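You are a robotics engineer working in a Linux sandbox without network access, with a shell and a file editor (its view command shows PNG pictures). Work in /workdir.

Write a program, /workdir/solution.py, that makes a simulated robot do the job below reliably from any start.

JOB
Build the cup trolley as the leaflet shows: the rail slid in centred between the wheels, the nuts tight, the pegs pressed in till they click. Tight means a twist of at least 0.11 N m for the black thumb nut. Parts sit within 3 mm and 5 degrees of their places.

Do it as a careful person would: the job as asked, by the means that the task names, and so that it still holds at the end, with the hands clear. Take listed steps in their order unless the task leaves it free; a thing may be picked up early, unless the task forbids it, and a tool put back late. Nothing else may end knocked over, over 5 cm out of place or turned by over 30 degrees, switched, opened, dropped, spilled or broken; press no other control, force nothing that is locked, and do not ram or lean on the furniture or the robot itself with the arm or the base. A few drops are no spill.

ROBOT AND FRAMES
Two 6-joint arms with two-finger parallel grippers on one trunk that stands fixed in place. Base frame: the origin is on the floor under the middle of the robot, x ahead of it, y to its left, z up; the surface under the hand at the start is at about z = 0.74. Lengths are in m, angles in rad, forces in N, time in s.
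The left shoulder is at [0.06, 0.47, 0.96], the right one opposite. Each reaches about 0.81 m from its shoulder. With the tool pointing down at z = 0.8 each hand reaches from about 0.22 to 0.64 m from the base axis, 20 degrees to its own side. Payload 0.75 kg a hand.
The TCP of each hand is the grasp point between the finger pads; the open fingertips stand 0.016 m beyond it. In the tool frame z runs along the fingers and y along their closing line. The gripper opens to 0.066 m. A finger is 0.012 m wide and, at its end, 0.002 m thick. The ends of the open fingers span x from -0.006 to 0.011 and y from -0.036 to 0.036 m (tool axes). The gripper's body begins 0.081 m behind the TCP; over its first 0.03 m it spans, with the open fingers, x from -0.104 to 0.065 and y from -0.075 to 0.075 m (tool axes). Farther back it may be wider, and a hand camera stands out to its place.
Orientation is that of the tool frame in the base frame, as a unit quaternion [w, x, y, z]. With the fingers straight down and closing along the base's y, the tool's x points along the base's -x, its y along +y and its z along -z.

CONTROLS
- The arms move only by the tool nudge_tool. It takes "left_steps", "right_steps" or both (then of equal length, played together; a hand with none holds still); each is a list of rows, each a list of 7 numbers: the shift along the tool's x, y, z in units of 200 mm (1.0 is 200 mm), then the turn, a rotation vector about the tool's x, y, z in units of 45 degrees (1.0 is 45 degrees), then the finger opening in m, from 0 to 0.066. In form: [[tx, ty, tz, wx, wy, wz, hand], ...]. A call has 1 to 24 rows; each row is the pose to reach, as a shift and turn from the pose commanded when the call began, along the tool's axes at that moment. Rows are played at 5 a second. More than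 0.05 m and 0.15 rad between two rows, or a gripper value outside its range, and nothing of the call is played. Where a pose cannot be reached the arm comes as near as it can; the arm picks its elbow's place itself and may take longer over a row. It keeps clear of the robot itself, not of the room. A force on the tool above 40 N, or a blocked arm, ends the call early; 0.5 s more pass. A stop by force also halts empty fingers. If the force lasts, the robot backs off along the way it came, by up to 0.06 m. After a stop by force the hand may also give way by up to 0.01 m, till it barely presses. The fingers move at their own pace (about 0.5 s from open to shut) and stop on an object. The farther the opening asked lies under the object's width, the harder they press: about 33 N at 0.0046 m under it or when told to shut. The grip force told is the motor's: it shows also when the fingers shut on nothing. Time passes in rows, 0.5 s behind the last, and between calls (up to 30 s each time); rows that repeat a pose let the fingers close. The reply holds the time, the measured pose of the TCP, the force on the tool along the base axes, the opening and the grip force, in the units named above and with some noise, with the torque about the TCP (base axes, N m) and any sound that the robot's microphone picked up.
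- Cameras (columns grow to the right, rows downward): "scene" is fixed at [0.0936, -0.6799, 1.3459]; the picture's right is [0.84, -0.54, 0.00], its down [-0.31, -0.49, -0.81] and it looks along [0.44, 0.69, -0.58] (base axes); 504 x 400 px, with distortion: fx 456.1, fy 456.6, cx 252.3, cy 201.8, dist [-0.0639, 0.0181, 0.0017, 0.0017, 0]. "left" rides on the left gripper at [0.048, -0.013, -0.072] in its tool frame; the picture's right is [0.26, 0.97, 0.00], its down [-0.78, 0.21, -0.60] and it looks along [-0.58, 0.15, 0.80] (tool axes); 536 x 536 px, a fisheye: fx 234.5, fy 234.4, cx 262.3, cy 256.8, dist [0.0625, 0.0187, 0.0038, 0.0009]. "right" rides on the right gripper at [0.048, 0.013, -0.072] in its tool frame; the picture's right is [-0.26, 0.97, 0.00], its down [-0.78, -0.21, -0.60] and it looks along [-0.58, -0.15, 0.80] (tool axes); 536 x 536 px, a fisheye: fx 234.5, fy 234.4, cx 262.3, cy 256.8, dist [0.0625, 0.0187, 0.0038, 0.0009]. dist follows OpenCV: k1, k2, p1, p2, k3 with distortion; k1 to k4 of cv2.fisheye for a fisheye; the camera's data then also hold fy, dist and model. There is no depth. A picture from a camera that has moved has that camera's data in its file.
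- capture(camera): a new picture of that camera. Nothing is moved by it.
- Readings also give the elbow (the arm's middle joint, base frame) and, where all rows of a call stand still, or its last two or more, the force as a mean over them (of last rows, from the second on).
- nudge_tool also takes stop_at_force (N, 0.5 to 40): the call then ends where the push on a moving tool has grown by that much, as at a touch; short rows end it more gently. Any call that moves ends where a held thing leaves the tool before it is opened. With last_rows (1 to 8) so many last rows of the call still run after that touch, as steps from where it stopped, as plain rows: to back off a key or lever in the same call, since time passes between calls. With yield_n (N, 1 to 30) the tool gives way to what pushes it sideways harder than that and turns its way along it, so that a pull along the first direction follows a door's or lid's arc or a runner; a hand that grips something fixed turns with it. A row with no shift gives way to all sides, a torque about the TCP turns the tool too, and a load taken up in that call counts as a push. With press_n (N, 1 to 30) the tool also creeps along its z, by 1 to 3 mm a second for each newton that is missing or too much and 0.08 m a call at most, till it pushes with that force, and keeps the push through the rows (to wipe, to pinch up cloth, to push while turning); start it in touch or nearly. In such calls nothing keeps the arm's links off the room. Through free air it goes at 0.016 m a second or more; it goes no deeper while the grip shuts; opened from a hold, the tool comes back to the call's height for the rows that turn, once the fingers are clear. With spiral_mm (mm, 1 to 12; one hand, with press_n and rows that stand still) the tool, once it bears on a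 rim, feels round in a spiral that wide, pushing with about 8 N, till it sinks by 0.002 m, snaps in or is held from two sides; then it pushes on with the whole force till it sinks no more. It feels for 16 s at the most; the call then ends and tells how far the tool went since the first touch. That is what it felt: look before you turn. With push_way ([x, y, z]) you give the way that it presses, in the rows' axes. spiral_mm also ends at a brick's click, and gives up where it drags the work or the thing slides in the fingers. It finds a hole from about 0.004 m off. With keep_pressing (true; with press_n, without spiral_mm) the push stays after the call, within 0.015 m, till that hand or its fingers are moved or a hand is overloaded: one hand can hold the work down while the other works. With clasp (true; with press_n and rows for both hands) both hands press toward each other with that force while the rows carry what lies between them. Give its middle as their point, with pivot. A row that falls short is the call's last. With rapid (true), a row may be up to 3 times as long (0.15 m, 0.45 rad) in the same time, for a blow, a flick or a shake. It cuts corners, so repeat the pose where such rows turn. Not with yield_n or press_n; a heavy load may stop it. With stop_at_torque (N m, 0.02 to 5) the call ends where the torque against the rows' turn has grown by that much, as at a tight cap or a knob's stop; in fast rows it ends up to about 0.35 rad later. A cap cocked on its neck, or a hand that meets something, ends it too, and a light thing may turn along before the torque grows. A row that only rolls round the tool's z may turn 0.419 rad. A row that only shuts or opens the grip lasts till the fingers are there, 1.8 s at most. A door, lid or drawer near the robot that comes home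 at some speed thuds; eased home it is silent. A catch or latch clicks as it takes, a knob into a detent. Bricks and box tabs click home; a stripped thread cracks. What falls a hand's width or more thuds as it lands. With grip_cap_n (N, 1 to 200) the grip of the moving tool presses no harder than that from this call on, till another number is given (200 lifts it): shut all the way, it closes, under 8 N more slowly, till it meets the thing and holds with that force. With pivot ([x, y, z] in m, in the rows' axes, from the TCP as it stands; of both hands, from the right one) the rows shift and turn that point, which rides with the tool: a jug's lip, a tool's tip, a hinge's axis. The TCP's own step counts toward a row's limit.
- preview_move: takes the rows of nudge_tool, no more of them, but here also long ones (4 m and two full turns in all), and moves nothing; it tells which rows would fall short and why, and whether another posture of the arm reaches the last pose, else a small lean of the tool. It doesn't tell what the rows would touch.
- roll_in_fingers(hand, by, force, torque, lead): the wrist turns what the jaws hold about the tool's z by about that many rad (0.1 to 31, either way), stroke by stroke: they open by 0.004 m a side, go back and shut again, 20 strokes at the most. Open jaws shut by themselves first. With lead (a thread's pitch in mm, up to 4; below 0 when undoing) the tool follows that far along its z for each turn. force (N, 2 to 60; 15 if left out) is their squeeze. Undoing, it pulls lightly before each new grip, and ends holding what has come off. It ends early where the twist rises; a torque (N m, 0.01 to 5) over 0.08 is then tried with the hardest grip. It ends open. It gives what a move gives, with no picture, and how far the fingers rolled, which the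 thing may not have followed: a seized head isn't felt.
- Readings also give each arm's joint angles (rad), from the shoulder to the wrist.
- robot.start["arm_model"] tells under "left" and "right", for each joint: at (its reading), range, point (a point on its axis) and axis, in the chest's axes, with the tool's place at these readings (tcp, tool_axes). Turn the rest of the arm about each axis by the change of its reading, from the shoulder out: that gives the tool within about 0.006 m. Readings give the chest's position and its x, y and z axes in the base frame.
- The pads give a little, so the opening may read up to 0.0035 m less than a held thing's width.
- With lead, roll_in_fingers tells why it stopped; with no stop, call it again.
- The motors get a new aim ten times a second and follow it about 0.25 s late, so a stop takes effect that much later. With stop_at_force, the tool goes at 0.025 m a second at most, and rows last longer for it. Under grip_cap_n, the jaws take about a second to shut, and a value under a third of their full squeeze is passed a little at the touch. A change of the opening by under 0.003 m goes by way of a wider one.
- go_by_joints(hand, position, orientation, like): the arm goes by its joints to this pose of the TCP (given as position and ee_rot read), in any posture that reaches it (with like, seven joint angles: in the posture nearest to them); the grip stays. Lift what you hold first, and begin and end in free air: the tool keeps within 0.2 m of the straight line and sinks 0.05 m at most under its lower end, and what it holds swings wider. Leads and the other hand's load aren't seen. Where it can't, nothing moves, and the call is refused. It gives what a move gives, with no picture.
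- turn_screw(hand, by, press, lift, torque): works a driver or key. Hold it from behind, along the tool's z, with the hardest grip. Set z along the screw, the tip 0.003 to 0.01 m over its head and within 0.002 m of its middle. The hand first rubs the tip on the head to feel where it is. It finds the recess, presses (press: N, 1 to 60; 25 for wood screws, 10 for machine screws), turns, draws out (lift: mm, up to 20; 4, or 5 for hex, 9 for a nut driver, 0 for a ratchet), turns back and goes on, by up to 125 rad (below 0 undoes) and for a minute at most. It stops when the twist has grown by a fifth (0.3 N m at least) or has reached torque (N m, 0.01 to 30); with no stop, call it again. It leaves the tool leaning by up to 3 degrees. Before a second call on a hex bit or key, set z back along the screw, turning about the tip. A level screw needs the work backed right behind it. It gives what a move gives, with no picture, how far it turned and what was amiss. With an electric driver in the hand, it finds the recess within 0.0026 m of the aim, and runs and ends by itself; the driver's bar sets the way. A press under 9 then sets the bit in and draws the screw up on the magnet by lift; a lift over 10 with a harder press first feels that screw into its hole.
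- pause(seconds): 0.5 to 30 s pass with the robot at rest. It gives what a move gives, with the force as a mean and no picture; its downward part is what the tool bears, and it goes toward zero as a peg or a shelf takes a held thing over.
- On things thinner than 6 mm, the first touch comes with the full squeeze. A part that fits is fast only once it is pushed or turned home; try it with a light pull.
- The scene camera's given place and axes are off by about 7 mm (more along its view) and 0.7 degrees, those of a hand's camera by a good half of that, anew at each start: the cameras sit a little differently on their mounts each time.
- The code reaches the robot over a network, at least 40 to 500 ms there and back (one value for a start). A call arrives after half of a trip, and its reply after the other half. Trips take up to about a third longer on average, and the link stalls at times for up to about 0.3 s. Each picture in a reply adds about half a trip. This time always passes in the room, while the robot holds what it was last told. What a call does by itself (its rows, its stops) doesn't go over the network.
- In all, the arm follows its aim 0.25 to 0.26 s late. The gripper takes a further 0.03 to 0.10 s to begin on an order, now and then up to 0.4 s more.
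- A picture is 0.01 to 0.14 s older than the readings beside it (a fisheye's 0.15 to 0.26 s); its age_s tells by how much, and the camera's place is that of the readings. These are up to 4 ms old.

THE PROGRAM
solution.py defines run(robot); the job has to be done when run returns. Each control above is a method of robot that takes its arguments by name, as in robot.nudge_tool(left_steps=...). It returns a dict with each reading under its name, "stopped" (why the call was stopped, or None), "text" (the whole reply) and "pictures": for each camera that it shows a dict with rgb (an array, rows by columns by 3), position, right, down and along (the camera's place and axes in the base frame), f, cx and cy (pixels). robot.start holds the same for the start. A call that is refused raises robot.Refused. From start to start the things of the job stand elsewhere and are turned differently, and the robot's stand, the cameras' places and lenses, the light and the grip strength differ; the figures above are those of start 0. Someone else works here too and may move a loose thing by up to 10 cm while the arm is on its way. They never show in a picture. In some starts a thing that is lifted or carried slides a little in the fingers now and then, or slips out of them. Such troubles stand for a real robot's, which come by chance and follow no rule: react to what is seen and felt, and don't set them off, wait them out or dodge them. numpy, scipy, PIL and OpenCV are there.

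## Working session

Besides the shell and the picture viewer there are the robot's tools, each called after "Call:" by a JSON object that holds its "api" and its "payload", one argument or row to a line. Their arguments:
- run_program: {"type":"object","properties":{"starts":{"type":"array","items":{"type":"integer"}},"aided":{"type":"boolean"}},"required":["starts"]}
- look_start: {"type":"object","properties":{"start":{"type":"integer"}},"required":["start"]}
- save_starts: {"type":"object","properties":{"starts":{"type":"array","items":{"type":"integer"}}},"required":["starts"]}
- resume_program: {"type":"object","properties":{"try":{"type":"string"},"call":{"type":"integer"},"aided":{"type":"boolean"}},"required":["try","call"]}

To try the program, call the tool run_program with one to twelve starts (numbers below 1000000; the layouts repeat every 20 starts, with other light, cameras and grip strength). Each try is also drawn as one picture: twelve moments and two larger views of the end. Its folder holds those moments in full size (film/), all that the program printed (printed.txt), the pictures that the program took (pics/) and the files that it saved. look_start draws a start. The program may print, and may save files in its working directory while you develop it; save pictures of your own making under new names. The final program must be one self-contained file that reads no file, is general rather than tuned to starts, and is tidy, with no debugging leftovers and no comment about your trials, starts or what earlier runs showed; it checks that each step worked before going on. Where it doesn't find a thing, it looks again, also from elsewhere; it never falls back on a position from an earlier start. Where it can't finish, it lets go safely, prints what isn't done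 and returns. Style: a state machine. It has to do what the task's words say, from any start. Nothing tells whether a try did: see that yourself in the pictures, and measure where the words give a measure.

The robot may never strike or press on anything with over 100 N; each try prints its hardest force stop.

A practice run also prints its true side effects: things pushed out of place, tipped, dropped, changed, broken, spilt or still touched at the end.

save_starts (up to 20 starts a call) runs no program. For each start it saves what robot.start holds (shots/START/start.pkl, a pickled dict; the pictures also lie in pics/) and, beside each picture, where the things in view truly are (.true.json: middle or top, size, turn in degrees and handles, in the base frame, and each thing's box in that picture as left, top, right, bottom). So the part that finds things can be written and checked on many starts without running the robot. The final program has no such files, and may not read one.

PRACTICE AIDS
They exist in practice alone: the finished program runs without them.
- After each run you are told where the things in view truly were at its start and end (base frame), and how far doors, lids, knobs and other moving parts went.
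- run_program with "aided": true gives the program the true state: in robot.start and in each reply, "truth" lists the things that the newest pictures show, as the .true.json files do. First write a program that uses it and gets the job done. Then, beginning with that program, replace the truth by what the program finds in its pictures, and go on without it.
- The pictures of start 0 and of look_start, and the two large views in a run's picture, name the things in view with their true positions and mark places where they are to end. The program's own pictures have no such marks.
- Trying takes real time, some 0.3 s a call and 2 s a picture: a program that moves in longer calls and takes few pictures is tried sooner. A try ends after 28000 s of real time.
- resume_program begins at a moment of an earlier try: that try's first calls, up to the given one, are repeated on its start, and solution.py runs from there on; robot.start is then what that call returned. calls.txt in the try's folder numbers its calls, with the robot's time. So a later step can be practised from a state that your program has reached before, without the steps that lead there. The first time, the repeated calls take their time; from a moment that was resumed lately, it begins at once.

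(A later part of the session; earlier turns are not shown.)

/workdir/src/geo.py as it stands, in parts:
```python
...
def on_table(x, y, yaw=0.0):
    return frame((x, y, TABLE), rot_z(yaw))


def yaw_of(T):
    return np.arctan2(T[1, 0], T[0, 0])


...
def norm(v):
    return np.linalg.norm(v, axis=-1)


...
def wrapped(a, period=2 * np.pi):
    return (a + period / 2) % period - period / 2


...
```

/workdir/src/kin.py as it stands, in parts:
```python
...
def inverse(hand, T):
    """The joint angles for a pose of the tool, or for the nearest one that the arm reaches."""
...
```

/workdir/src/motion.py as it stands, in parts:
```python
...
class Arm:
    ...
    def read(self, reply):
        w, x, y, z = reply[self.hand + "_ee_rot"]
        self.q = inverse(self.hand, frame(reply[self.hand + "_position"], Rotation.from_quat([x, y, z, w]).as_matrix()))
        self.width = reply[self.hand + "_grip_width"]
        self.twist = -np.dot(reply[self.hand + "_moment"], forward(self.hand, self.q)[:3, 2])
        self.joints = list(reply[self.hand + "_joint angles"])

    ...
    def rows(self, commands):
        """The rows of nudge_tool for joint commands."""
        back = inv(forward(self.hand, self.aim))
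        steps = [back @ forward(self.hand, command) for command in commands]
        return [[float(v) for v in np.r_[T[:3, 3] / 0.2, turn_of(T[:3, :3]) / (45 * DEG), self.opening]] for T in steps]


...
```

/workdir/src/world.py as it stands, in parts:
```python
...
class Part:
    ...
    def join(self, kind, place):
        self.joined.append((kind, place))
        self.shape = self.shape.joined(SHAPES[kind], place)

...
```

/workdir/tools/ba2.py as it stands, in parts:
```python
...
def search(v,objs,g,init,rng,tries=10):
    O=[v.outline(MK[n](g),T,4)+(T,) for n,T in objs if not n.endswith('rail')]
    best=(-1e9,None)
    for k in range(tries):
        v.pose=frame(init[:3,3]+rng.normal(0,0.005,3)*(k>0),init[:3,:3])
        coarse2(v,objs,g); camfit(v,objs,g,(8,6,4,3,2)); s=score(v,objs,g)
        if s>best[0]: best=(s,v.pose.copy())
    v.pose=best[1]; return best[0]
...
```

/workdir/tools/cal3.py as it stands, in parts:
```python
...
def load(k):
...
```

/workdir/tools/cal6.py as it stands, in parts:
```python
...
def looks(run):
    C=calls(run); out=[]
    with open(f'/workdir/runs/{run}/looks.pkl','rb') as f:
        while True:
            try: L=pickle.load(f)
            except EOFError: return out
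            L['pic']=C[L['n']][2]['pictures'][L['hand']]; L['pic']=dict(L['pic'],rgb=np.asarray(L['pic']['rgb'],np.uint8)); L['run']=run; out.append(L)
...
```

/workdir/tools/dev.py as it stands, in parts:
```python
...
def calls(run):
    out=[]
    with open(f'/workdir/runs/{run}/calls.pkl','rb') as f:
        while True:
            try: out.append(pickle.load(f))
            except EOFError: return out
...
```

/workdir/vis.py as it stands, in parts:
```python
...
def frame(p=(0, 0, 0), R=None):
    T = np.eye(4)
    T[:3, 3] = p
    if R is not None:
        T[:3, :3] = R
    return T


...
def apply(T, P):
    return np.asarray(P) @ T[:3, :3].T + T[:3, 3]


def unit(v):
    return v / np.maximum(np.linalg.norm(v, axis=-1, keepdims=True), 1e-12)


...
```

View /workdir/v/a.png

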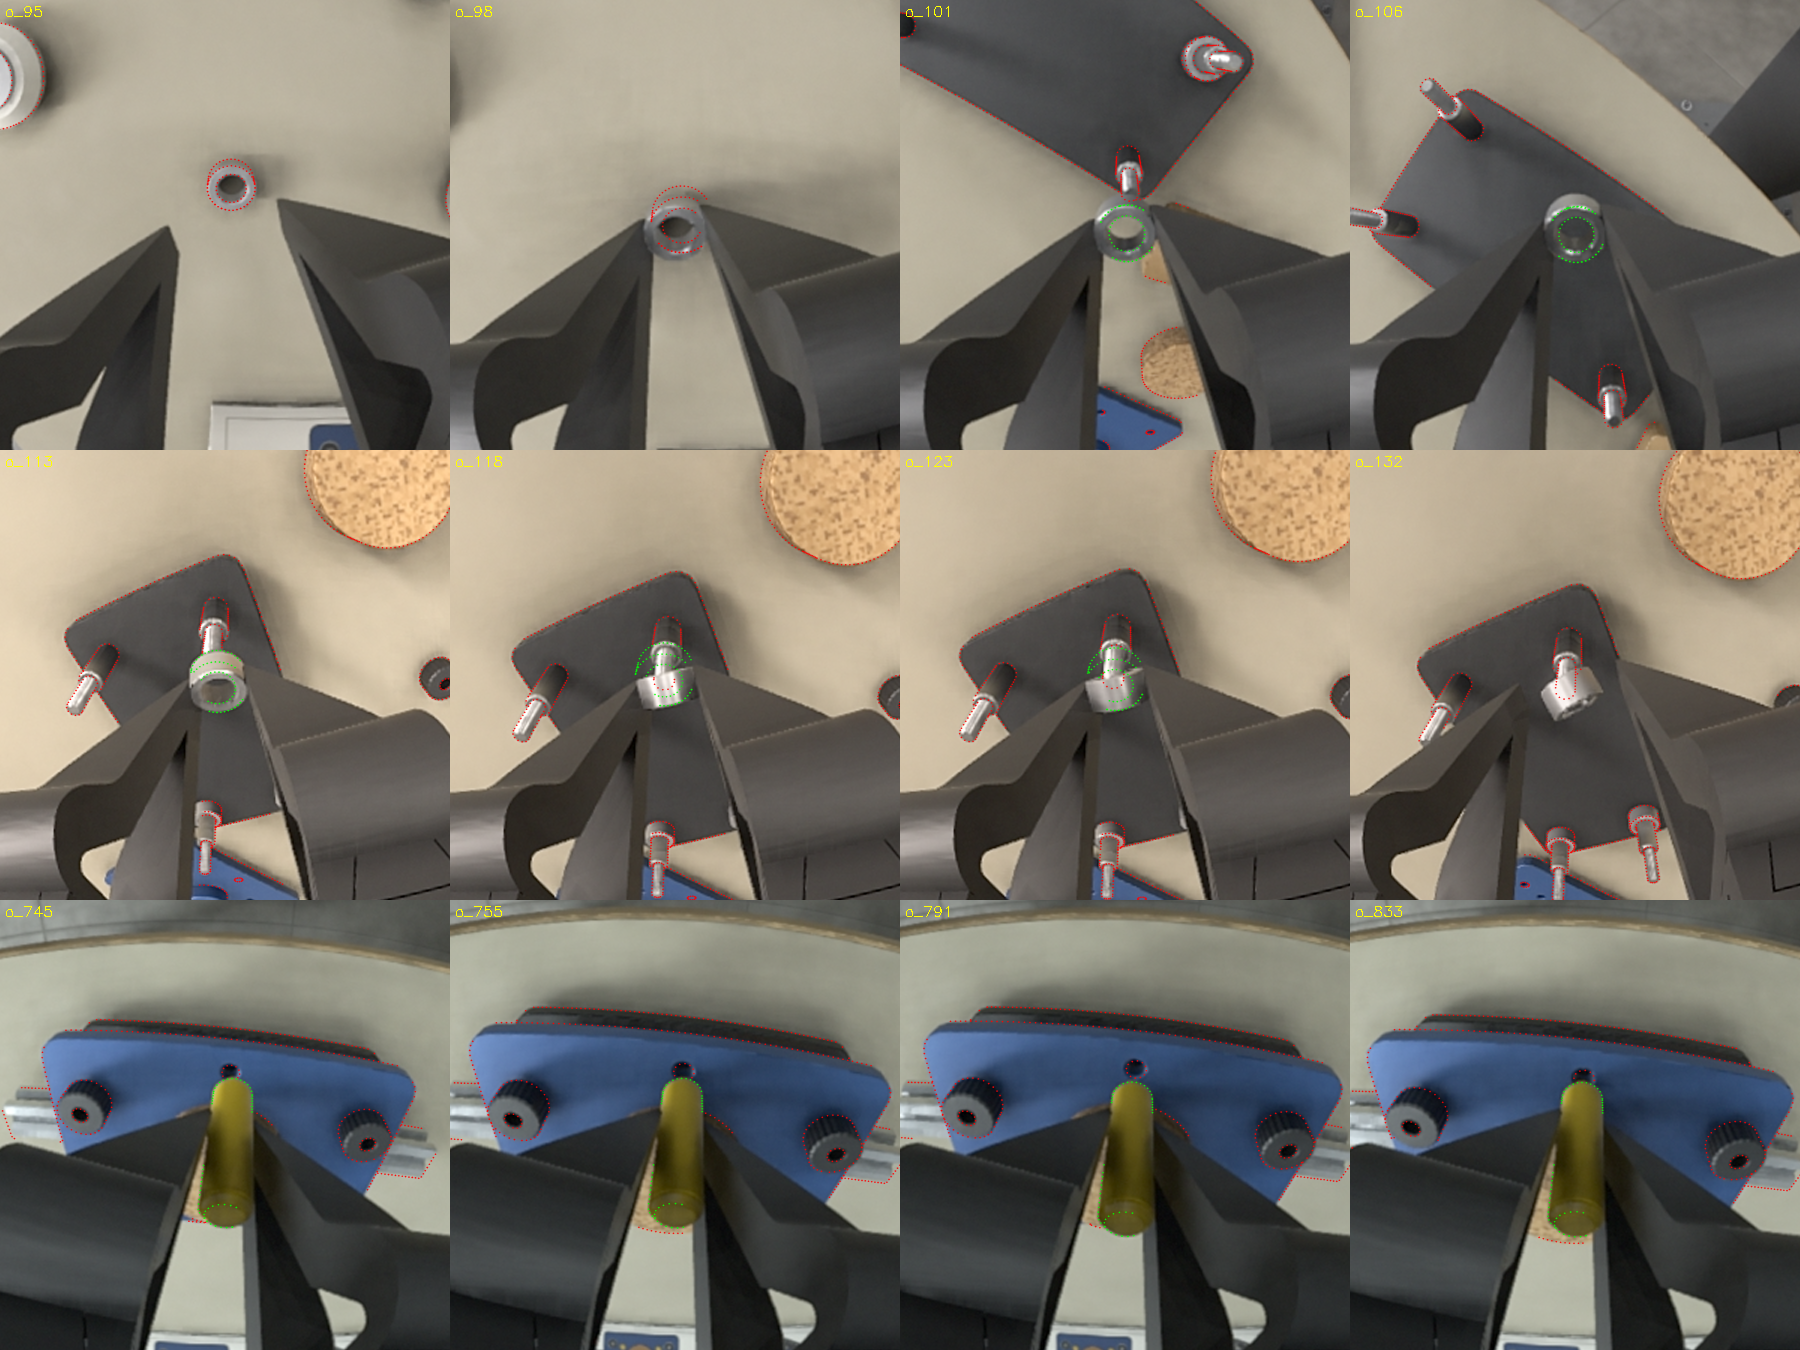

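```bash
cd /workdir; cat > tools/stat1.py <<'E'
import re,sys,glob
kind=sys.argv[1]
for f in sorted(sum([glob.glob(f'/workdir/runs/{p}*/log.txt') for p in sys.argv[2:]],[])):
    L=open(f).read().split('\n'); cur=None
    for l in L:
        if l.startswith(' take') or l.startswith('=='):
            if cur and 'held' in cur: print(f.split('/')[-2][-7:],cur[:260])
            cur=None
            if l.startswith(' take '+kind): cur=' '.join(l.split()[-7:-6]+l.split()[-3:-2])+':'; nh=0
        elif cur is not None:
            m=re.search(r'held ([\d.]+) \[(.*?)\]',l)
            if m:
                v=[float(x) for x in m.group(2).split()]; nh+=1
                if nh<=3: cur+=f' held{m.group(1)[1:]}({v[0]:.1f},{v[1]:.1f},{v[2]:.1f},{v[4]:.0f}°)'
            elif l.startswith(' L') and nh==0:
                m=re.search(r'([\d.]+) \[(.*?)\]',l); v=[float(x) for x in m.group(2).split()]; cur+=f' {m.group(1)[1:]}({v[0]:.1f},{v[1]:.1f})'
            elif 'sunk' in l: cur+=' s'+l.split()[1]
            elif 'snap' in l: cur+=' SNAP'+l.split()[1]
E
python tools/stat1.py peg 024 025; python tools/stat1.py spacer 024 025
```

```text
start22 left 0: .53(0.3,-0.5) .59(-0.8,-0.5) held.92(3.0,-0.6,-0.6,2°) held.95(0.2,-0.2,-0.3,-0°) held.92(0.0,-0.0,0.0,0°) s1.3 s1.2 s0.9 SNAP5
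start22 left 0: .70(-0.8,0.0) .65(2.5,-1.0) held.77(3.6,-0.5,-0.2,4°) held.80(0.0,-0.2,-0.1,-0°) held.82(0.0,-0.1,-0.2,-0°) s2.3 SNAP7
start22 left 0: .79(0.7,0.4) .00(-0.0,-0.3) held.67(2.0,0.6,-0.4,2°) held.93(0.3,0.1,0.2,1°) held.94(-0.1,-0.2,0.2,0°) s2.8 SNAP5
start27 left 0: .75(0.5,-0.3) .63(-0.6,-0.2) held.97(1.7,-0.3,0.2,2°) held.87(0.0,-0.1,-0.1,0°) held.91(0.0,-0.0,-0.1,-0°) s-1.4 s-1.7 s-1.6 SNAP5
start27 left 0: .78(0.0,-0.4) .56(-2.3,0.1) held.83(0.9,0.2,0.5,2°) held.87(-0.1,-0.1,0.6,0°) held.87(-0.1,-0.1,0.0,-0°) s2.6 SNAP5
start27 left 10: .78(1.3,-1.7) .72(1.2,-0.6) held.89(4.9,-2.2,-2.1,3°) held.91(0.0,0.0,-0.3,-0°) held.94(-0.2,0.1,-0.1,-0°) s1.3 s0.5 s2.8 SNAP7
start40 left 0: .66(-0.5,1.3) .67(-0.8,1.2) held.95(0.7,-0.2,-0.6,2°) held.96(0.2,-0.2,-0.2,0°) held.98(0.1,-0.1,-0.2,-0°) s1.2 s0.9 s0.3 SNAP5
start40 left 0: .61(-0.1,0.4) .68(1.0,-0.8) held.85(1.5,-0.5,-0.0,2°) held.80(-0.1,-0.0,-0.1,-0°) held.80(0.0,-0.0,0.0,0°) s1.6 SNAP5
start40 left 0: .74(-0.8,-0.5) .64(-0.1,0.9) held.77(1.7,0.4,0.2,2°) held.85(-0.1,-0.0,0.3,0°) held.80(0.2,0.0,0.0,0°) s-0.3 s-0.4 s0.9 SNAP5
start41 left 0: .85(-0.1,-0.9) .76(0.9,0.0) held.97(2.4,-0.7,-0.0,2°) held.99(0.1,-0.1,-0.2,-0°) held.97(0.0,-0.1,0.0,0°) s1.3 s-0.5 s3.1 SNAP11
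start41 left 0: .66(0.2,-0.2) .60(0.5,0.2) held.89(0.9,0.3,0.0,2°) held.86(1.7,-0.0,-0.3,3°) held.88(0.6,-0.0,-0.2,1°) s-1.1 s-1.0 s-1.1 s4.8 s5.2 s4.3 s3.7 SNAP16
start41 left 0: .64(-0.4,-0.7) .72(0.2,-0.8) held.89(3.8,-0.6,-1.0,3°) held.88(0.1,-0.1,-0.4,-0°) held.93(1.5,-0.2,-0.0,3°) s-0.9 s-0.9 s-0.6 s3.6 s-0.8 s-0.8 s-0.8 s3.1 SNAP13
start44 left 10: .78(0.5,1.1) .66(0.5,-0.3) held.89(4.9,-0.7,-2.1,4°) held.91(0.1,-0.2,-0.7,-1°) held.89(-0.1,-0.1,-0.3,-1°) s-1.1 s-0.7 s-0.4 s-1.5 s-1.6 s-1.9 s-2.0 s-2.0 s-2.1 s-2.0 s-2.0 s-2.0 s-1.9 s-2.0 s-1.8
start44 left 10: .89(0.6,-1.5) .81(-0.8,-0.6) held.86(4.3,-0.5,-1.2,4°) held.85(0.0,-0.1,-0.7,-1°) held.85(-0.0,-0.1,-0.3,-0°) s-1.5 s-1.1 s5.2
start44 left 10: .91(0.8,-4.7) .74(0.4,0.4) held.92(4.4,-0.7,-1.3,4°) held.90(1.4,-0.3,-1.2,2°) held.97(1.9,-0.2,-2.0,2°) s-1.8 s-1.5 s-1.6 s-1.1 s-1.3 s-1.4 s-1.3 s-1.2 s-1.2 s-1.0 s-1.0 s-0.9 s-1.1 s-1.3 s-1.4
start20 left 10: .81(0.3,-0.0) .65(-0.3,-1.2) held.71(1.0,-0.2,-1.9,-0°) held.80(0.2,-0.0,-0.4,-0°) held.74(0.2,-0.0,-0.2,-0°) s1.1 s3.6
start20 left 10: .83(0.1,0.2) .63(0.2,0.1) held.83(0.2,-0.1,-0.2,-0°) held.83(-0.0,0.0,0.0,-0°) held.84(0.1,-0.0,-0.1,-0°) s4.2 s3.7 s3.4 s0.5 s4.0 s3.1 s1.0 s3.2
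start20 left 0: .83(-0.1,0.1) .60(0.5,0.0) held.82(0.6,-0.2,-0.9,0°) held.85(0.0,-0.1,-0.1,0°) held.83(-0.0,0.0,-0.0,0°) s0.3 s2.6 s0.2 s6.2 s4.4 s-2.3 s5.6 s1.1 s6.6 s4.7
start22 right 10: .92(0.1,0.0) .58(-0.3,-1.5) held.46(-1.1,-0.7,2.0,0°) held.41(-0.4,-0.2,0.9,0°) held.35(-0.4,-0.6,0.0,0°) s5.9
start22 right 18: .81(-0.3,0.0) .64(0.6,0.9) held.85(0.4,-0.1,-1.1,-0°) held.79(0.2,0.0,-0.3,-0°) held.80(0.0,-0.0,-0.0,-0°) s1.6 s8.0
start22 right 0: .87(0.5,0.2) .78(0.8,0.2) held.97(0.4,0.1,-0.9,-0°) held.98(0.1,0.0,-0.2,-0°) held.68(0.2,0.2,-0.5,-0°) s0.5 s8.1
start22 right 18: .83(-0.2,-0.1) .64(3.2,0.2) held.81(1.8,-0.5,-2.4,-0°) held.84(0.4,0.1,-0.8,-0°) held.79(-0.0,0.1,-0.1,-0°) s4.8
start24 right 0: .79(0.1,-0.2) .83(0.2,0.2) held.91(0.4,-0.2,-0.6,-0°) held.92(0.1,0.0,-0.1,-0°) held.78(0.0,-0.0,0.2,-0°) s4.2
start24 right 10: .79(-0.0,0.5) .70(2.2,-0.6) held.85(0.5,0.1,-0.8,-0°) held.78(0.1,0.0,-0.2,-0°) held.73(0.1,-0.0,-0.1,-0°) s0.5 s8.7
start24 right 10: .75(0.2,-0.7) .75(0.3,0.2) held.87(0.4,0.3,-1.0,-0°) held.88(0.2,0.1,-0.4,-0°) held.76(-0.1,-0.0,0.2,-0°) s4.1
start24 right 37: .83(-0.1,1.9) .47(0.3,-4.4) held.75(0.0,2.3,-2.0,-1°) held.89(0.7,0.6,-1.0,-0°) held.88(0.6,0.1,-0.9,-0°) s24.2
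start24 right 0: .62(-0.2,-0.1) .00(0.0,0.0) held.00(0.0,0.0,0.0,0°)
start24 right 0: .69(-0.4,-0.3) .37(-0.7,1.4) held.40(-0.1,0.0,0.0,0°) held.39(-0.9,0.3,0.7,0°) held.36(0.1,0.7,-0.3,-0°)
start25 right 0: .82(0.1,-0.5) .50(1.9,0.8) held.43(0.2,0.0,0.1,-0°) held.41(0.0,-0.0,-0.1,0°) held.41(0.7,0.1,-1.3,0°) s4.8
start25 left 0: .91(-0.3,0.2) .60(0.8,-0.7) held.72(0.8,-0.3,-1.2,-0°) held.75(0.0,0.0,-0.1,-0°) held.78(0.2,-0.1,-0.4,0°) s0.3 s1.7 s1.3 s1.0 s7.1
start25 right 0: .77(0.1,-0.1) .89(1.0,-1.2) held.82(0.6,0.1,-0.9,0°) held.89(0.1,0.0,-0.2,0°) held.79(0.5,0.3,-0.9,-0°) s-0.1 s9.2
start25 right 0: .79(0.1,-0.0) .72(2.2,-1.1) held.85(0.5,0.1,-0.6,0°) held.87(0.2,-0.0,-0.4,0°) held.78(0.4,0.0,-0.4,-0°) s5.0
start26 right 0: .90(-0.1,0.2) .76(1.0,-0.1) held.82(1.1,0.1,-1.8,-0°) held.78(0.4,0.1,-0.7,-0°) held.71(0.1,0.2,-0.2,0°) s1.2 s-0.1 s-0.6 s0.3 s5.7
start26 right 0: .92(0.2,-0.1) .73(0.8,0.7) held.91(0.7,0.3,-1.3,-0°) held.92(-0.1,-0.0,0.2,-0°) held.83(0.2,-0.0,-0.2,-0°) s1.1 s6.6
start26 right 0: .93(0.8,0.4) .81(0.5,0.6) held.73(0.9,0.1,-1.7,-0°) held.81(0.4,0.2,-0.8,-0°) held.78(0.0,0.0,-0.1,-0°) s-0.1 s6.0
start26 right 0: .86(-0.1,-0.1) .62(-0.4,1.2) held.91(0.6,0.2,-1.5,-0°) held.83(0.4,0.1,-0.7,-0°) held.78(0.2,-0.0,-0.4,-0°) s0.3 s2.9
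start27 left 0: .88(-0.1,0.2) .67(0.1,-1.0) held.79(1.0,-0.5,-2.2,0°) held.83(0.3,-0.1,-0.7,0°) held.74(-0.2,0.0,0.3,0°) s4.0
start27 right 18: .85(-0.2,0.1) .56(3.3,1.1) held.79(1.3,0.3,-2.0,-0°) held.84(0.4,0.1,-0.7,-0°) held.81(0.2,0.0,-0.4,-0°) s0.4 s6.2
start27 right 0: .88(0.9,2.0) .66(1.3,-0.7) held.76(1.7,0.4,-2.8,-0°) held.83(0.7,0.2,-1.1,-0°) held.78(0.5,0.5,-1.1,-0°) s-2.2 s5.5
start27 right 31: .80(0.6,-0.6) .61(3.1,0.7) held.83(1.4,0.5,-2.4,-0°) held.80(0.2,0.1,-0.5,-0°) held.75(0.2,0.1,-0.3,-0°) s-0.6 s-0.5 s6.6
start28 right 0: .90(0.1,0.1) .80(1.5,1.0) held.91(1.1,0.2,-1.5,-0°) held.91(-0.0,-0.1,0.1,-0°) held.67(0.1,0.0,-0.1,-0°) s5.1
start28 right 0: .83(0.2,0.0) .50(-1.4,1.0) held.91(-8.7,-3.2,6.2,-22°) held.74(-1.1,-0.4,1.4,-0°) held.77(-0.6,-0.2,1.0,-0°) s1.4 s3.5
start28 left 10: .90(-0.4,0.0) .65(1.2,-1.0) held.77(0.4,-0.2,-1.1,-0°) held.76(0.7,-0.1,-1.1,-0°) held.82(-0.6,0.1,0.8,0°) s6.2
start28 right 18: .81(0.3,-0.3) .50(-1.0,1.5) held.82(-0.1,-1.5,-1.5,-0°) held.81(0.1,-0.0,-0.1,-0°) held.85(0.2,0.1,-0.4,-0°) s3.5
start29 left 18: .90(-0.3,0.3) .90(0.5,-0.6) held.76(0.5,-0.2,-0.2,-0°) held.79(0.1,-0.1,-0.3,-0°) held.80(0.1,-0.0,-0.1,-0°) s4.0
start29 right 18: .82(0.6,0.6) .84(1.2,0.8) held.93(0.4,-0.1,-0.8,-0°) held.78(0.1,-0.0,0.1,-0°) s-0.2 s9.6
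start29 right 0: .90(0.2,-0.0) .87(1.2,-0.3) held.89(0.5,0.2,-1.2,-0°) held.87(0.1,0.1,-0.3,-0°) held.87(0.1,0.0,-0.2,-0°) s17.1
start29 right 0: .92(0.7,0.6) .47(0.4,-1.7) held.50(-0.5,-0.1,0.9,0°) held.77(-2.0,1.3,1.5,0°) held.58(-0.6,0.2,0.7,0°) s11.5
start40 left 10: .89(0.1,0.5) .83(0.3,-0.1) held.81(0.4,-0.2,-0.7,-0°) held.83(0.1,-0.1,-0.2,-0°) held.81(0.0,-0.0,-0.1,-0°) s0.5 s7.1
start40 right 25: .82(0.2,0.4) .54(2.7,-1.2) held.78(0.9,0.6,-2.4,-0°) held.83(0.2,0.0,-0.4,-0°) held.84(0.1,0.1,-0.2,-0°) s4.9
start40 right 0: .90(0.4,-0.2) .77(2.3,0.0) held.90(0.7,0.1,-1.3,-0°) held.90(0.1,0.1,-0.2,-0°) held.83(0.1,0.1,-0.2,-0°) s-0.5 s7.0
start40 right 10: .85(-0.1,-0.3) .85(-0.2,0.0) held.87(-0.0,-0.2,0.1,-0°) held.92(-0.1,-0.0,0.1,-0°) held.82(0.1,0.1,-0.2,-0°) s0.5 s5.4
start41 right 10: .82(0.1,0.1) .77(1.3,0.6) held.95(0.5,0.3,-0.7,-0°) held.92(0.1,0.0,-0.2,-0°) held.72(0.2,-0.0,-0.2,-0°) s-0.4 s7.2
start41 right 18: .78(0.3,0.2) .62(2.1,1.5) held.85(0.8,-0.1,-1.6,-0°) held.87(0.3,-0.0,-0.5,-0°) held.73(0.7,0.2,-1.1,-0°) s-0.5 s-0.5 s6.0
start41 right 0: .80(-0.3,-0.1) .75(0.0,-0.2) held.90(0.7,0.1,-1.8,-0°) held.92(0.2,0.0,-0.4,-0°) held.65(0.3,0.1,-0.5,0°) s-0.2 s5.9
start41 right 18: .71(0.2,-0.6) .61(1.2,0.2) held.80(0.8,-0.1,-1.2,-0°) held.78(-0.2,0.1,0.2,-0°) held.79(0.1,0.0,-0.1,-0°) s0.8 s6.7
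start43 left 0: .83(-0.0,-0.0) .80(0.4,-0.9) held.75(0.5,-0.4,-1.4,0°) held.79(0.0,-0.0,-0.1,0°) held.80(0.1,-0.0,-0.0,0°) s0.3 s2.9
start43 left 0: .84(-0.2,-0.2) .70(2.5,-1.0) held.81(0.7,-0.4,-0.8,-0°) held.84(0.3,-0.1,-0.5,-0°) held.56(-0.2,0.2,0.6,0°) s4.9
start43 right 18: .80(0.2,0.0) .71(-0.2,1.4) held.88(1.0,0.5,-2.5,-0°) held.88(0.3,0.1,-0.5,-0°) held.72(0.1,0.0,-0.1,-0°) s0.7 s9.6
start43 right 18: .86(0.7,-0.7) .37(0.4,-1.5) held.78(1.4,2.6,-3.5,4°) held.73(0.1,0.2,-0.1,0°) held.80(-0.6,-0.0,1.7,0°) s1.9 s7.1
start44 right 0: .90(-0.4,-0.1) .71(1.1,-0.4) held.93(0.7,0.2,-1.3,-0°) held.89(0.1,0.0,-0.2,-0°) held.89(0.0,0.0,0.2,-0°) s6.2
start44 right 0: .82(0.2,-0.3) .77(0.3,-0.4) held.87(0.5,0.3,-1.2,-0°) held.84(0.4,0.1,-0.6,-0°) held.85(-0.0,-0.0,0.1,-0°) s4.1
start44 right 10: .83(0.4,-0.3) .76(0.9,-0.1) held.85(0.6,0.4,-1.3,-0°) held.84(0.2,0.1,-0.3,-0°) held.83(0.2,0.1,-0.4,-0°) s-0.3 s6.5
start44 right 31: .76(-0.5,0.5) .59(0.8,-2.0) held.78(2.5,0.1,-0.2,0°) held.80(0.2,0.0,-0.5,0°) held.77(0.1,-0.0,-0.6,0°) s-0.4 s5.0
```

```bash
cd /workdir; ls -la runs/025_start40/*.pkl | head -3; cat tools/cal6.py | head -60; python - <<'E'
import sys; sys.path.insert(0,'/workdir/tools')
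from dev import *
L=calls('025_start29')
for n in (113,118):
    r=L[n][2]; print(L[n][0],[k for k in r]); 
    for t in r['truth'][:3]: print(t)
E
```

```text
-rw-r--r-- 1 agent agent 154215075 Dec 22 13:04 runs/025_start40/calls.pkl
-rw-r--r-- 1 agent agent    632391 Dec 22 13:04 runs/025_start40/looks.pkl
-rw-r--r-- 1 agent agent   4759440 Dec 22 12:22 runs/025_start40/state124.pkl
import sys; sys.path.insert(0,'/workdir/tools')
from dbg import *
import kit
def looks(run):
    C=calls(run); out=[]
    with open(f'/workdir/runs/{run}/looks.pkl','rb') as f:
        while True:
            try: L=pickle.load(f)
            except EOFError: return out
            L['pic']=C[L['n']][2]['pictures'][L['hand']]; L['pic']=dict(L['pic'],rgb=np.asarray(L['pic']['rgb'],np.uint8)); L['run']=run; out.append(L)
def mkview(L):
    v=View(L['pic']); v.mask_hand(L['mount'],L['opening']); v.pose=L.setdefault('pose',L['tool']@L['mount']); v.tool=v.pose@inv(L['mount']); return v
def shape(S,kind,joined):
    s=S[kind]
    for k,p in joined: s=s.joined(S[k],p)
    return s
def mkparts(L,S):
    if 'P' not in L: L['P']=[[k,p,j,False] for k,p,j in L['parts'] if norm(p[:3,3]-L['tool'][:3,3])<0.19]+([[*L['held'],[],True]] if L['held'] else [])
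    out=[]
    for k,p,j,h in L['P']: q=Part(k,p); q.shape=shape(S,k,j); q.joined=j; q.held=h; out.append(q)
    return out
def calibrate(LL,G,KEYS,SD,rounds=4,reach=2):
    keys=[k for kk in KEYS.values() for k in kk.split()]; G0=dict(G); n=len(keys)
    for it in range(rounds):
        S=make_shapes(G); S2={k:make_shapes(dict(G,**{k:G[k]+0.1})) for k in keys}
        H=np.diag([SD.get(k,0.7)**-2 for k in keys]); b=-H@np.array([G[k]-G0[k] for k in keys]); sups={}
        for L in LL:
            v=mkview(L); parts=mkparts(L,S); eye=v.pose[:3,3]
            for inner in range(3):
                OO=[o for o in (Outline(v,p,parts) for p in parts) if len(o.P)>=8 and o.support()>0.5]
                m=6+3*len(OO); A=np.zeros((m+n,m+n)); c=np.zeros(m+n)
                pv=np.array([1.5*MM]*3+[0.3*DEG]*3)**-2.; A[:6,:6]=np.diag(pv); c[:6]=-pv*gap(L['tool'],v.tool)
                for i,o in enumerate(OO):
                    W,N,off,w=o.measure(reach); g=v.pull(W,N); J=np.zeros((len(W),m+n)); J[:,:6]=-np.c_[g,np.cross(W-v.tool[:3,3],g)]; s=slice(6+3*i,9+3*i)
                    J[:,s]=g if o.part.held else np.c_[g[:,:2],np.cross(W-o.part.pose[:3,3],g)[:,2]]; A[s,s]+=np.diag(np.array([2*MM,2*MM,2*MM if o.part.held else 0.02])**-2.)
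                    if inner==2:
                        kinds={o.part.kind}|{k for k,_ in o.part.joined}; px=v.pixels(W); seen=inv(v.pose)@o.part.pose; d=norm(o.part.pose[:3,3]-eye); sups.setdefault(o.part.kind+'*'*o.part.held,[]).append(o.support())
                        for kind in kinds&set(KEYS):
                            for k in KEYS[kind].split():
                                p2,n2=v.project(seen,*shape(S2[k],o.part.kind,o.part.joined).contour(inv(seen)[:3,3],1.0*d/234))
                                dd,ii=cKDTree(np.c_[p2,2*n2]).query(np.c_[px,2*N]); J[:,m+keys.index(k)]=np.where(dd<1,np.sum((p2[ii]-px)*unit(n2[ii]+N),1)/0.1,0)
                    A+=J.T@(w[:,None]*J); c+=J.T@(w*off)
                x=np.linalg.solve(A[:m,:m],c[:m]); v.tool=nudged(v.tool,x[:6]); L['pose']=v.pose=v.tool@L['mount']
                for o,st in zip(OO,x[6:].reshape(-1,3)): o.part.pose=nudged(o.part.pose,np.r_[st,0,0,0] if o.part.held else np.r_[st[:2],0,0,0,st[2]])
            for e,p in zip(L['P'],parts): e[1]=p.pose
            K=A[m:,:m]@np.linalg.inv(A[:m,:m]); H+=0.3*(A[m:,m:]-K@A[:m,m:]); b+=0.3*(c[m:]-K@c[:m])
        x=np.linalg.solve(H,b)
        for k,d in zip(keys,x): G[k]+=float(np.clip(1.4*d,-0.7,0.7))
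        print(it,' '.join(f'{k}={G[k]:.2f}' for k in keys)); print('  ',{k:round(float(np.mean(s)),2) for k,s in sups.items()},'dz',np.mean([gap(L['tool']@L['mount'],L['pose'])[2] for L in LL])/MM,flush=True)
if __name__=='__main__':
    LL=[L for r in ('014_start2','014_start11','015_start2','015_start11') for L in looks(r) if not(L['held'] and L['held'][0]=='rail')][1::2]; print(len(LL))
    KEYS=dict(plate='pl pw pc pb pt sx sy ar ah tr th tc',spacer='sr sb sh s0',wheel='wr wr2 wf wz hub hz wb',nut='nr nb nh nw',rail='rl rw rb rt',pad='cr cb ch',holder='ol ow oc ot',peg='gr gb gh')
    calibrate(LL,dict(G),KEYS,dict(sx=0.01,sy=0.01,pl=0.2,pw=0.2,sr=0.2,wr=0.2))
capture ['stopped', 'text', 'taken', 'truth', 'pictures']
{'name': 'black axle plate', 'centre': [0.388, 0.021, 0.768], 'size': [0.15, 0.084, 0.056], 'yaw': -114.0, 'tilt': 0, 'foot_top_z': [0.74, 0.796]}
{'name': 'aluminium spacer', 'centre': [0.346, -0.014, 0.799], 'size': [0.017, 0.017, 0.009], 'yaw': 106.0, 'tilt': 14, 'foot_top_z': [0.792, 0.806]}
{'name': 'white rail wheel', 'centre': [0.383, -0.221, 0.748], 'size': [0.036, 0.036, 0.016], 'yaw': -68.0, 'tilt': 0, 'foot_top_z': [0.74, 0.756]}
capture ['stopped', 'text', 'taken', 'truth', 'pictures']
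{'name': 'black axle plate', 'centre': [0.388, 0.021, 0.768], 'size': [0.15, 0.084, 0.056], 'yaw': -114.0, 'tilt': 0, 'foot_top_z': [0.74, 0.796]}
{'name': 'aluminium spacer', 'centre': [0.344, -0.017, 0.793], 'size': [0.017, 0.017, 0.009], 'yaw': 124.0, 'tilt': 62, 'foot_top_z': [0.78, 0.806]}
{'name': 'white rail wheel', 'centre': [0.383, -0.221, 0.748], 'size': [0.036, 0.036, 0.016], 'yaw': -68.0, 'tilt': 0, 'foot_top_z': [0.74, 0.756]}
```

```bash
cd /workdir; cat > tools/tru1.py <<'E'
import sys; sys.path.insert(0,'/workdir/tools')
from cal6 import *
def light(run):
    """looks with truth, pictures as uint8"""
    p=f'/workdir/runs/{run}/light.pkl'
    if os.path.exists(p): return pickle.load(open(p,'rb'))
    C=calls(run); out=looks(run)
    for L in out: L['truth']=C[L['n']][2].get('truth') or []
    pickle.dump(out,open(p,'wb')); return out
def true_of(L,kind,p):
    c=[t for t in L['truth'] if NAME.get(t['name'])==kind]
    return min(c,key=lambda t:norm(np.array(t['centre'])-p),default=None)
MID=dict(spacer=4.5,wheel=8,nut=7,pad=8.5,deck=12,rail=10,peg=30,plate=28)
if __name__=='__main__':
  res={}
  for run in sys.argv[1:]:
    for L in light(run):
        if not L['held']: continue
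        k,T=L['held']; pl=[p for kk,p,j in L['parts'] if kk=='plate']
        if not pl: continue
        c=apply(T,(0,0,MID[k]*MM)); t=true_of(L,k,c); tp=true_of(L,'plate',c)
        if t is None or tp is None or norm(c[:2]-pl[0][:2,3])>0.09 or norm(t['centre']-c)>0.02: continue
        ty=tp['yaw']*DEG; ty+=np.pi*(abs(wrapped(ty-yaw_of(pl[0])))>1.5)
        rel=apply(inv(on_table(*tp['centre'][:2],yaw_of(pl[0]))),t['centre']); est=apply(inv(pl[0]),c)
        e=pl[0][:3,:3]@(rel-est); h=unit(L['tool'][:3,0]*(1,1,0)); ee=np.array([e@h,e@np.cross(-UP,h)*SIDE[L['hand']],e[2]])/MM
        res.setdefault(k,[]).append(np.r_[ee,t['tilt'],np.arccos(T[2,2])/DEG,c[2]*1e3-740,L['n'],int(run[-2:])])
  for k,v in res.items():
    v=np.array(v); print(k,len(v),'true-est (toward tool +x, y, up) median',np.median(v[:,:3],0),'mad',1.48*np.median(np.abs(v[:,:3]-np.median(v[:,:3],0)),0),'tilt',np.median(v[:,3:5],0))
    for s in np.unique(v[:,-1]): print('     ',int(s),np.median(v[v[:,-1]==s,:5],0),end='')
    print()
  pickle.dump(res,open('/tmp/res.pkl','wb'))
E
python tools/tru1.py 025_start{40,41,43,44,26,27,28,29}
```

```text
spacer 111 true-est (toward tool +x, y, up) median [-0.2 -0.1 -0.3] mad [0.9 0.6 1. ] tilt [1.  0.3]
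      26 [-0.3 -0.1 -0.8  1.   0.2]      27 [-0.3  0.  -1.1  1.   0.3]      28 [ 0.7 -0.3  0.4  1.   0.4]      29 [ 0.4 -0.2  0.2  1.   0.4]      40 [-0.4  0.2 -0.7  0.   0.3]      41 [ 0.  -0.2 -0.5  0.5  0.4]      43 [-0.3  0.3 -0.4  0.   0.2]      44 [-0.4  0.  -0.4  0.   0.2]
wheel 82 true-est (toward tool +x, y, up) median [-0.1  0.2  0.1] mad [0.7 0.7 0.6] tilt [1.  0.2]
      26 [-0.2  0.2 -0.   1.   0.3]      27 [ 0.1  0.3 -0.1  1.   0.2]      40 [-0.2  0.6 -0.   1.   0.2]      41 [0.  0.2 0.2 1.  0.3]      43 [0.4 0.3 0.4 1.  0.3]      44 [-0.  -0.1  0.2  1.   0.2]
rail 22 true-est (toward tool +x, y, up) median [ 0.3  0.1 -1.4] mad [1.7 0.8 2. ] tilt [1.  0.5]
      27 [-8.9  0.7 -3.2  1.   0.5]      40 [ 2.  -0.6 -0.   2.   0.6]      41 [-0.6  0.1 -0.3  1.   0.6]      43 [ 0.6  0.7 -2.7  1.   0.7]      44 [ 0.2 -0.1 -1.7  0.   0.5]
deck 12 true-est (toward tool +x, y, up) median [-0.2 -0.3 -0.2] mad [0.7 0.4 0.7] tilt [0.  0.4]
      27 [ 0.3 -0.1 -0.2  0.   0.4]      40 [-1.2 -1.5  1.   0.   0.3]      41 [-0.7 -0.2 -0.5  0.   0.1]      44 [-0.2 -0.  -0.7  0.   0.5]
nut 32 true-est (toward tool +x, y, up) median [ 0.3 -0.  -0. ] mad [0.9 0.7 0.5] tilt [0.  0.3]
      27 [ 0.4 -0.2 -0.2  0.   0.3]      40 [ 0.3  0.3 -0.1  0.   0.3]      41 [0.4 0.2 0.1 0.  0.4]      44 [-0.2 -0.1 -0.1  0.   0.3]
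pad 10 true-est (toward tool +x, y, up) median [ 0.1 -0.6 -0.2] mad [0.4 0.3 0.4] tilt [0.  0.4]
      27 [-0.3 -0.7 -0.1  0.5  0.4]      40 [0.  0.3 0.6 0.5 0.6]      41 [-0.1 -0.2 -0.2  0.   0.3]      44 [ 0.6 -0.6 -0.3  0.5  0.3]
peg 14 true-est (toward tool +x, y, up) median [0.3 0.4 5.2] mad [1.9 0.3 2.5] tilt [5.5 0.9]
      41 [0.3 0.4 5.2 5.5 0.9]
```

```bash
cd /workdir; python - <<'E'
import pickle,numpy as np
np.set_printoptions(linewidth=200,suppress=True,precision=1)
r=pickle.load(open('/tmp/res.pkl','rb'))
print(np.array(r['peg']))
v=np.array(r['spacer']); print(v[(np.abs(v[:,0])>1.7)|(v[:,3]>3)|((v[:,-1]==29)&(v[:,-2]>95)&(v[:,-2]<115))])
v=np.array(r['wheel']); print(v[(np.abs(v[:,0])>1.7)|(v[:,3]>3)])
E
sed -n 44,52p runs/025_start29/log.txt | cut -c1-150; grep -n "peg" runs/025_start41/log.txt | grep -v "^[0-9]*:  T" | head -20
```

```text
[[  -0.3    0.1    4.3    0.     2.7   90.7  929.    41. ]
 [  -0.6    0.7    3.2    3.     0.    77.8  932.    41. ]
 [  -0.7    0.5    3.4    0.     2.7   77.6  937.    41. ]
 [  -1.5    1.     2.4    0.     2.9   75.6  942.    41. ]
 [   3.2    0.3    7.5    8.     0.6   80.5  956.    41. ]
 [   2.2    1.1    6.7    8.     1.4   77.3  961.    41. ]
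 [   1.7    0.6    6.2    6.     0.8   76.8  964.    41. ]
 [  -0.4    0.     4.2    3.     2.3   79.8  975.    41. ]
 [  -1.7    0.3    3.1    5.     1.1   77.9  979.    41. ]
 [  -0.9    0.2    2.8    4.     0.1   76.2  982.    41. ]
 [   2.7    0.5    7.6    8.     0.7   78.4  996.    41. ]
 [   1.9    0.1    6.5    9.     0.9   77.5 1001.    41. ]
 [   0.9    0.2    6.1    8.     0.8   76.9 1006.    41. ]
 [   0.9    0.6    6.1    6.     0.4   64.9 1016.    41. ]]
[[ -0.6   1.6   1.4  12.    1.2  57.6 110.   40. ]
 [  1.1   1.   -0.2  13.    0.2  46.2 115.   40. ]
 [ -1.1   0.1  -2.    6.    0.2  49.  136.   41. ]
 [  1.3  -0.1   0.5   7.    0.8  54.5 107.   43. ]
 [  0.7   0.   -0.1   8.    0.2  48.1 112.   43. ]
 [ -2.1   0.7  -0.6   0.    4.3  75.6 161.   43. ]
 [ -2.    0.5  -1.2   4.    0.4  68.2 166.   43. ]
 [  0.5  -0.5  -0.2   4.    0.5  72.2 129.   44. ]
 [ -0.5   0.2  -0.3   7.    0.1  46.3 109.   26. ]
 [ -2.    0.1  -1.7   7.    0.3  45.7 116.   26. ]
 [ -1.9   0.7  -2.6   1.    0.5  49.6 163.   27. ]
 [  6.   -0.4   8.8   1.   22.8  68.2 101.   28. ]
 [  1.   -0.3  12.4  33.   10.2  46.6 106.   28. ]
 [  1.   -1.   13.3  33.   10.1  50.7 111.   28. ]
 [  1.4  -0.2  13.4  30.    7.7  51.6 117.   28. ]
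 [  1.   -1.5  14.5  31.    8.4  45.5 122.   28. ]
 [  1.6  -1.3  14.5  31.    8.   49.5 127.   28. ]
 [  0.6   1.4   0.4   0.    0.1  71.6  97.   29. ]
 [  0.4   0.4  -1.    1.    0.2  63.  102.   29. ]
 [  0.2   0.6  -1.    0.    0.1  65.  107.   29. ]
 [  0.5   0.6   0.2  14.    1.6  58.8 113.   29. ]
 [ -2.8   0.4   3.2  62.    0.3  49.8 118.   29. ]
 [ -0.8  -0.5   4.7  68.    0.4  48.3 123.   29. ]
 [  4.6  -0.4   4.7   8.    1.2  59.3 216.   29. ]
 [  6.1  -0.2  -5.3  39.    1.4  56.3 221.   29. ]
 [  4.9  -0.7   7.2  11.    0.1  43.8 226.   29. ]]
[[  1.3  -0.4   0.4   6.    0.2  50.6 259.   41. ]
 [  2.    0.1   0.5   1.    0.3  69.5 244.   43. ]
 [  1.6   0.4   1.4   7.    0.3  48.6 291.   43. ]
 [  2.7   0.5   3.1   8.    0.3  47.9 294.   43. ]
 [  3.   -0.6   2.9   1.    0.3  48.1 235.   44. ]
 [  4.5  -1.6   2.3   1.    0.3  49.7 240.   44. ]
 [  2.1   0.4   0.1   1.    0.2  69.9 302.   26. ]]
  T plate[388,21,28]y-114t0 spacer[387,82,16]y68t0 spacer[434,62,16]y-23t0
 take spacer [ 418.1 -326.4] right cost 2.6 tilt 0 head 8
 L91 r spacer 0.90 [ 0.2 -0.   0. ]
 L94 r spacer 0.87 [ 1.2 -0.3  0. ]
 L97 r plate 0.84 [-0.   0.6  0.1] held 0.89 [ 0.5  0.2 -1.2 -0.  -0.   0. ] w15.5
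 L102 r plate 0.85 [-0.1 -0.   0.1] held 0.87 [ 0.1  0.1 -0.3 -0.  -0.   0. ] w15.5
 L107 r plate 0.83 [-0.1 -0.  -0. ] held 0.87 [ 0.1  0.  -0.2 -0.  -0.   0. ] w15.5
 L113 r plate 0.86 [ 0.1 -0.   0. ] held 0.76 [ 0.2 -0.2  0.3  0.   0.  -0. ] w15.4
 L118 r plate 0.84 [-0.  -0.1  0. ] held 0.35 [ 2.6 -0.2 -0.2 -0.   0.  -0. ] w15.4
296:== 782 pegs t 1488
298: take peg [376.8 176. ] left cost 1.9 tilt 0 head 313
299: L785 l peg 0.85 [-0.1 -0.9  0. ]
300: L789 l peg 0.76 [0.9 0.  0. ]
314:== 819 pegs t 1561
316: take peg [375.6 208.4] left cost 2.6 tilt 0 head 310
317: L821 l peg 0.66 [ 0.2 -0.2  0.1]
318: L825 l peg 0.60 [ 0.5  0.2 -0. ]
371:== 921 pegs t 1724
373: take peg [375.2 240.1] left cost 2.2 tilt 0 head 366
374: L923 l peg 0.64 [-0.4 -0.7  0. ]
375: L926 l peg 0.72 [ 0.2 -0.8 -0. ]
423:== 1019 pegs t 1888
```

```bash
cd /workdir; cat > tools/path1.py <<'E'
import sys; sys.path.insert(0,'/workdir/tools')
from dbg import *
run,a,b,hand=sys.argv[1],int(sys.argv[2]),int(sys.argv[3]),sys.argv[4]
C=calls(run)
def pose(r):
    w,x,y,z=r[hand+'_ee_rot']; return frame(r[hand+'_position'],Rotation.from_quat([x,y,z,w]).as_matrix())
last=None
for n in range(a,b):
    name,kw,r=C[n]
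    if name=='capture': print(n,'capture'); continue
    T=pose(r); rows=kw.get(hand+'_steps',[]); q=inverse(hand,T)
    print(n,len(rows),'pos',T[:3,3]*1e3,'q',q*1e3,'cmd shift',np.array(rows[-1][:3])*200 if rows else '', 'F',r[hand+'_wrist_force'])
E
python tools/path1.py 025_start29 95 118 right
```

```text
95 7 pos [ 425.8 -317.7  792.2] q [ 382.   440.1 1925.6   36.3  754.   -96.3] cmd shift [ -3.7   1.  -30.5] F [3.4, 0.8, -0.6]
96 17 pos [343.3 -14.4 826.7] q [1001.7  778.8 1150.8   36.9 1200.     0.4] cmd shift [-62.5 312.5 -33.2] F [-4.3, -6.1, -0.9]
97 capture
98 4 pos [343.7 -14.9 818.3] q [1000.8  792.1 1155.3   36.3 1184.9   -2.6] cmd shift [-0.  -0.9  7.5] F [-3.7, -5.3, -1.7]
99 4 pos [345.3 -14.2 819.2] q [ 998.4  792.2 1151.9   38.1 1182.9   -8.3] cmd shift [-0.3 -0.1 -0.4] F [0.2, 2.2, -1.4]
100 4 pos [345.  -14.6 820.9] q [ 999.2  788.6 1152.8   36.1 1186.5   -4. ] cmd shift [ 0.1  0.2 -0.1] F [-2.6, -4.6, -0.4]
101 4 pos [345.  -13.9 817. ] q [ 999.2  795.8 1153.1   38.1 1178.2   -5. ] cmd shift [-0.   0.1  0.3] F [1.4, 1.4, -2.0]
102 capture
103 4 pos [345.  -14.3 817.4] q [ 999.5  794.6 1153.8   36.2 1179.5   -4. ] cmd shift [-0.4 -0.   0.4] F [-0.1, 1.1, -1.6]
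104 4 pos [346.  -13.4 818.8] q [ 999.5  794.8 1148.4   34.1 1181.2   -3.1] cmd shift [-0.1  0.  -0.3] F [2.4, 3.1, -1.7]
105 4 pos [344.2 -13.4 819.1] q [1001.7  790.  1156.5   36.  1176.8    0. ] cmd shift [0.2 0.1 0. ] F [0.8, 1.3, -1.7]
106 4 pos [344.7 -15.  818.9] q [ 999.5  791.6 1154.1   35.3 1184.9   -3.5] cmd shift [-0.2 -0.2  0.1] F [-2.7, -2.9, -0.7]
107 capture
108 4 pos [344.8 -12.9 819.5] q [1001.6  790.9 1153.4   34.9 1177.3    0.4] cmd shift [-0.3  0.3  0.5] F [2.6, 3.2, 0.2]
109 4 pos [344.4 -13.9 818.3] q [1000.8  793.3 1153.    36.1 1181.5   -2.6] cmd shift [ 0.2 -0.1  0.3] F [-3.3, -4.8, -0.2]
110 4 pos [344.5 -14.2 818.4] q [1001.   793.2 1152.9   34.2 1182.7   -1.6] cmd shift [-0.1 -0.   0. ] F [-3.5, -5.9, -1.8]
111 4 pos [345.2 -13.4 818.4] q [1001.7  796.5 1146.5   31.2 1185.     0.3] cmd shift [-0.1  0.   0. ] F [1.8, 3.8, -1.4]
112 7 pos [347.9  -8.9 813. ] q [1000.1  803.5 1153.1   37.4 1143.6   -4.6] cmd shift [ 0.5 -0.7 18. ] F [3.1, 4.2, 7.7]
113 capture
114 4 pos [348.1  -8.3 810. ] q [1001.5  806.5 1158.2   34.4 1130.1   -2.3] cmd shift [ 1.1 -0.   3.2] F [0.6, 0.0, 5.7]
115 4 pos [347.6  -9.6 808.8] q [1000.8  809.8 1156.    34.7 1138.1   -3. ] cmd shift [ 1.4 -0.1  2. ] F [3.1, 4.7, 6.8]
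116 4 pos [345.5 -12.1 804.3] q [1002.   818.5 1154.9   33.4 1149.2   -1.3] cmd shift [ 1.2 -0.1  2.1] F [-5.2, -8.4, 1.6]
117 4 pos [345.7 -12.  803.4] q [1001.5  818.6 1158.1   34.3 1143.2    2.2] cmd shift [ 0.4 -0.1  1.2] F [0.2, 0.3, 8.7]
```

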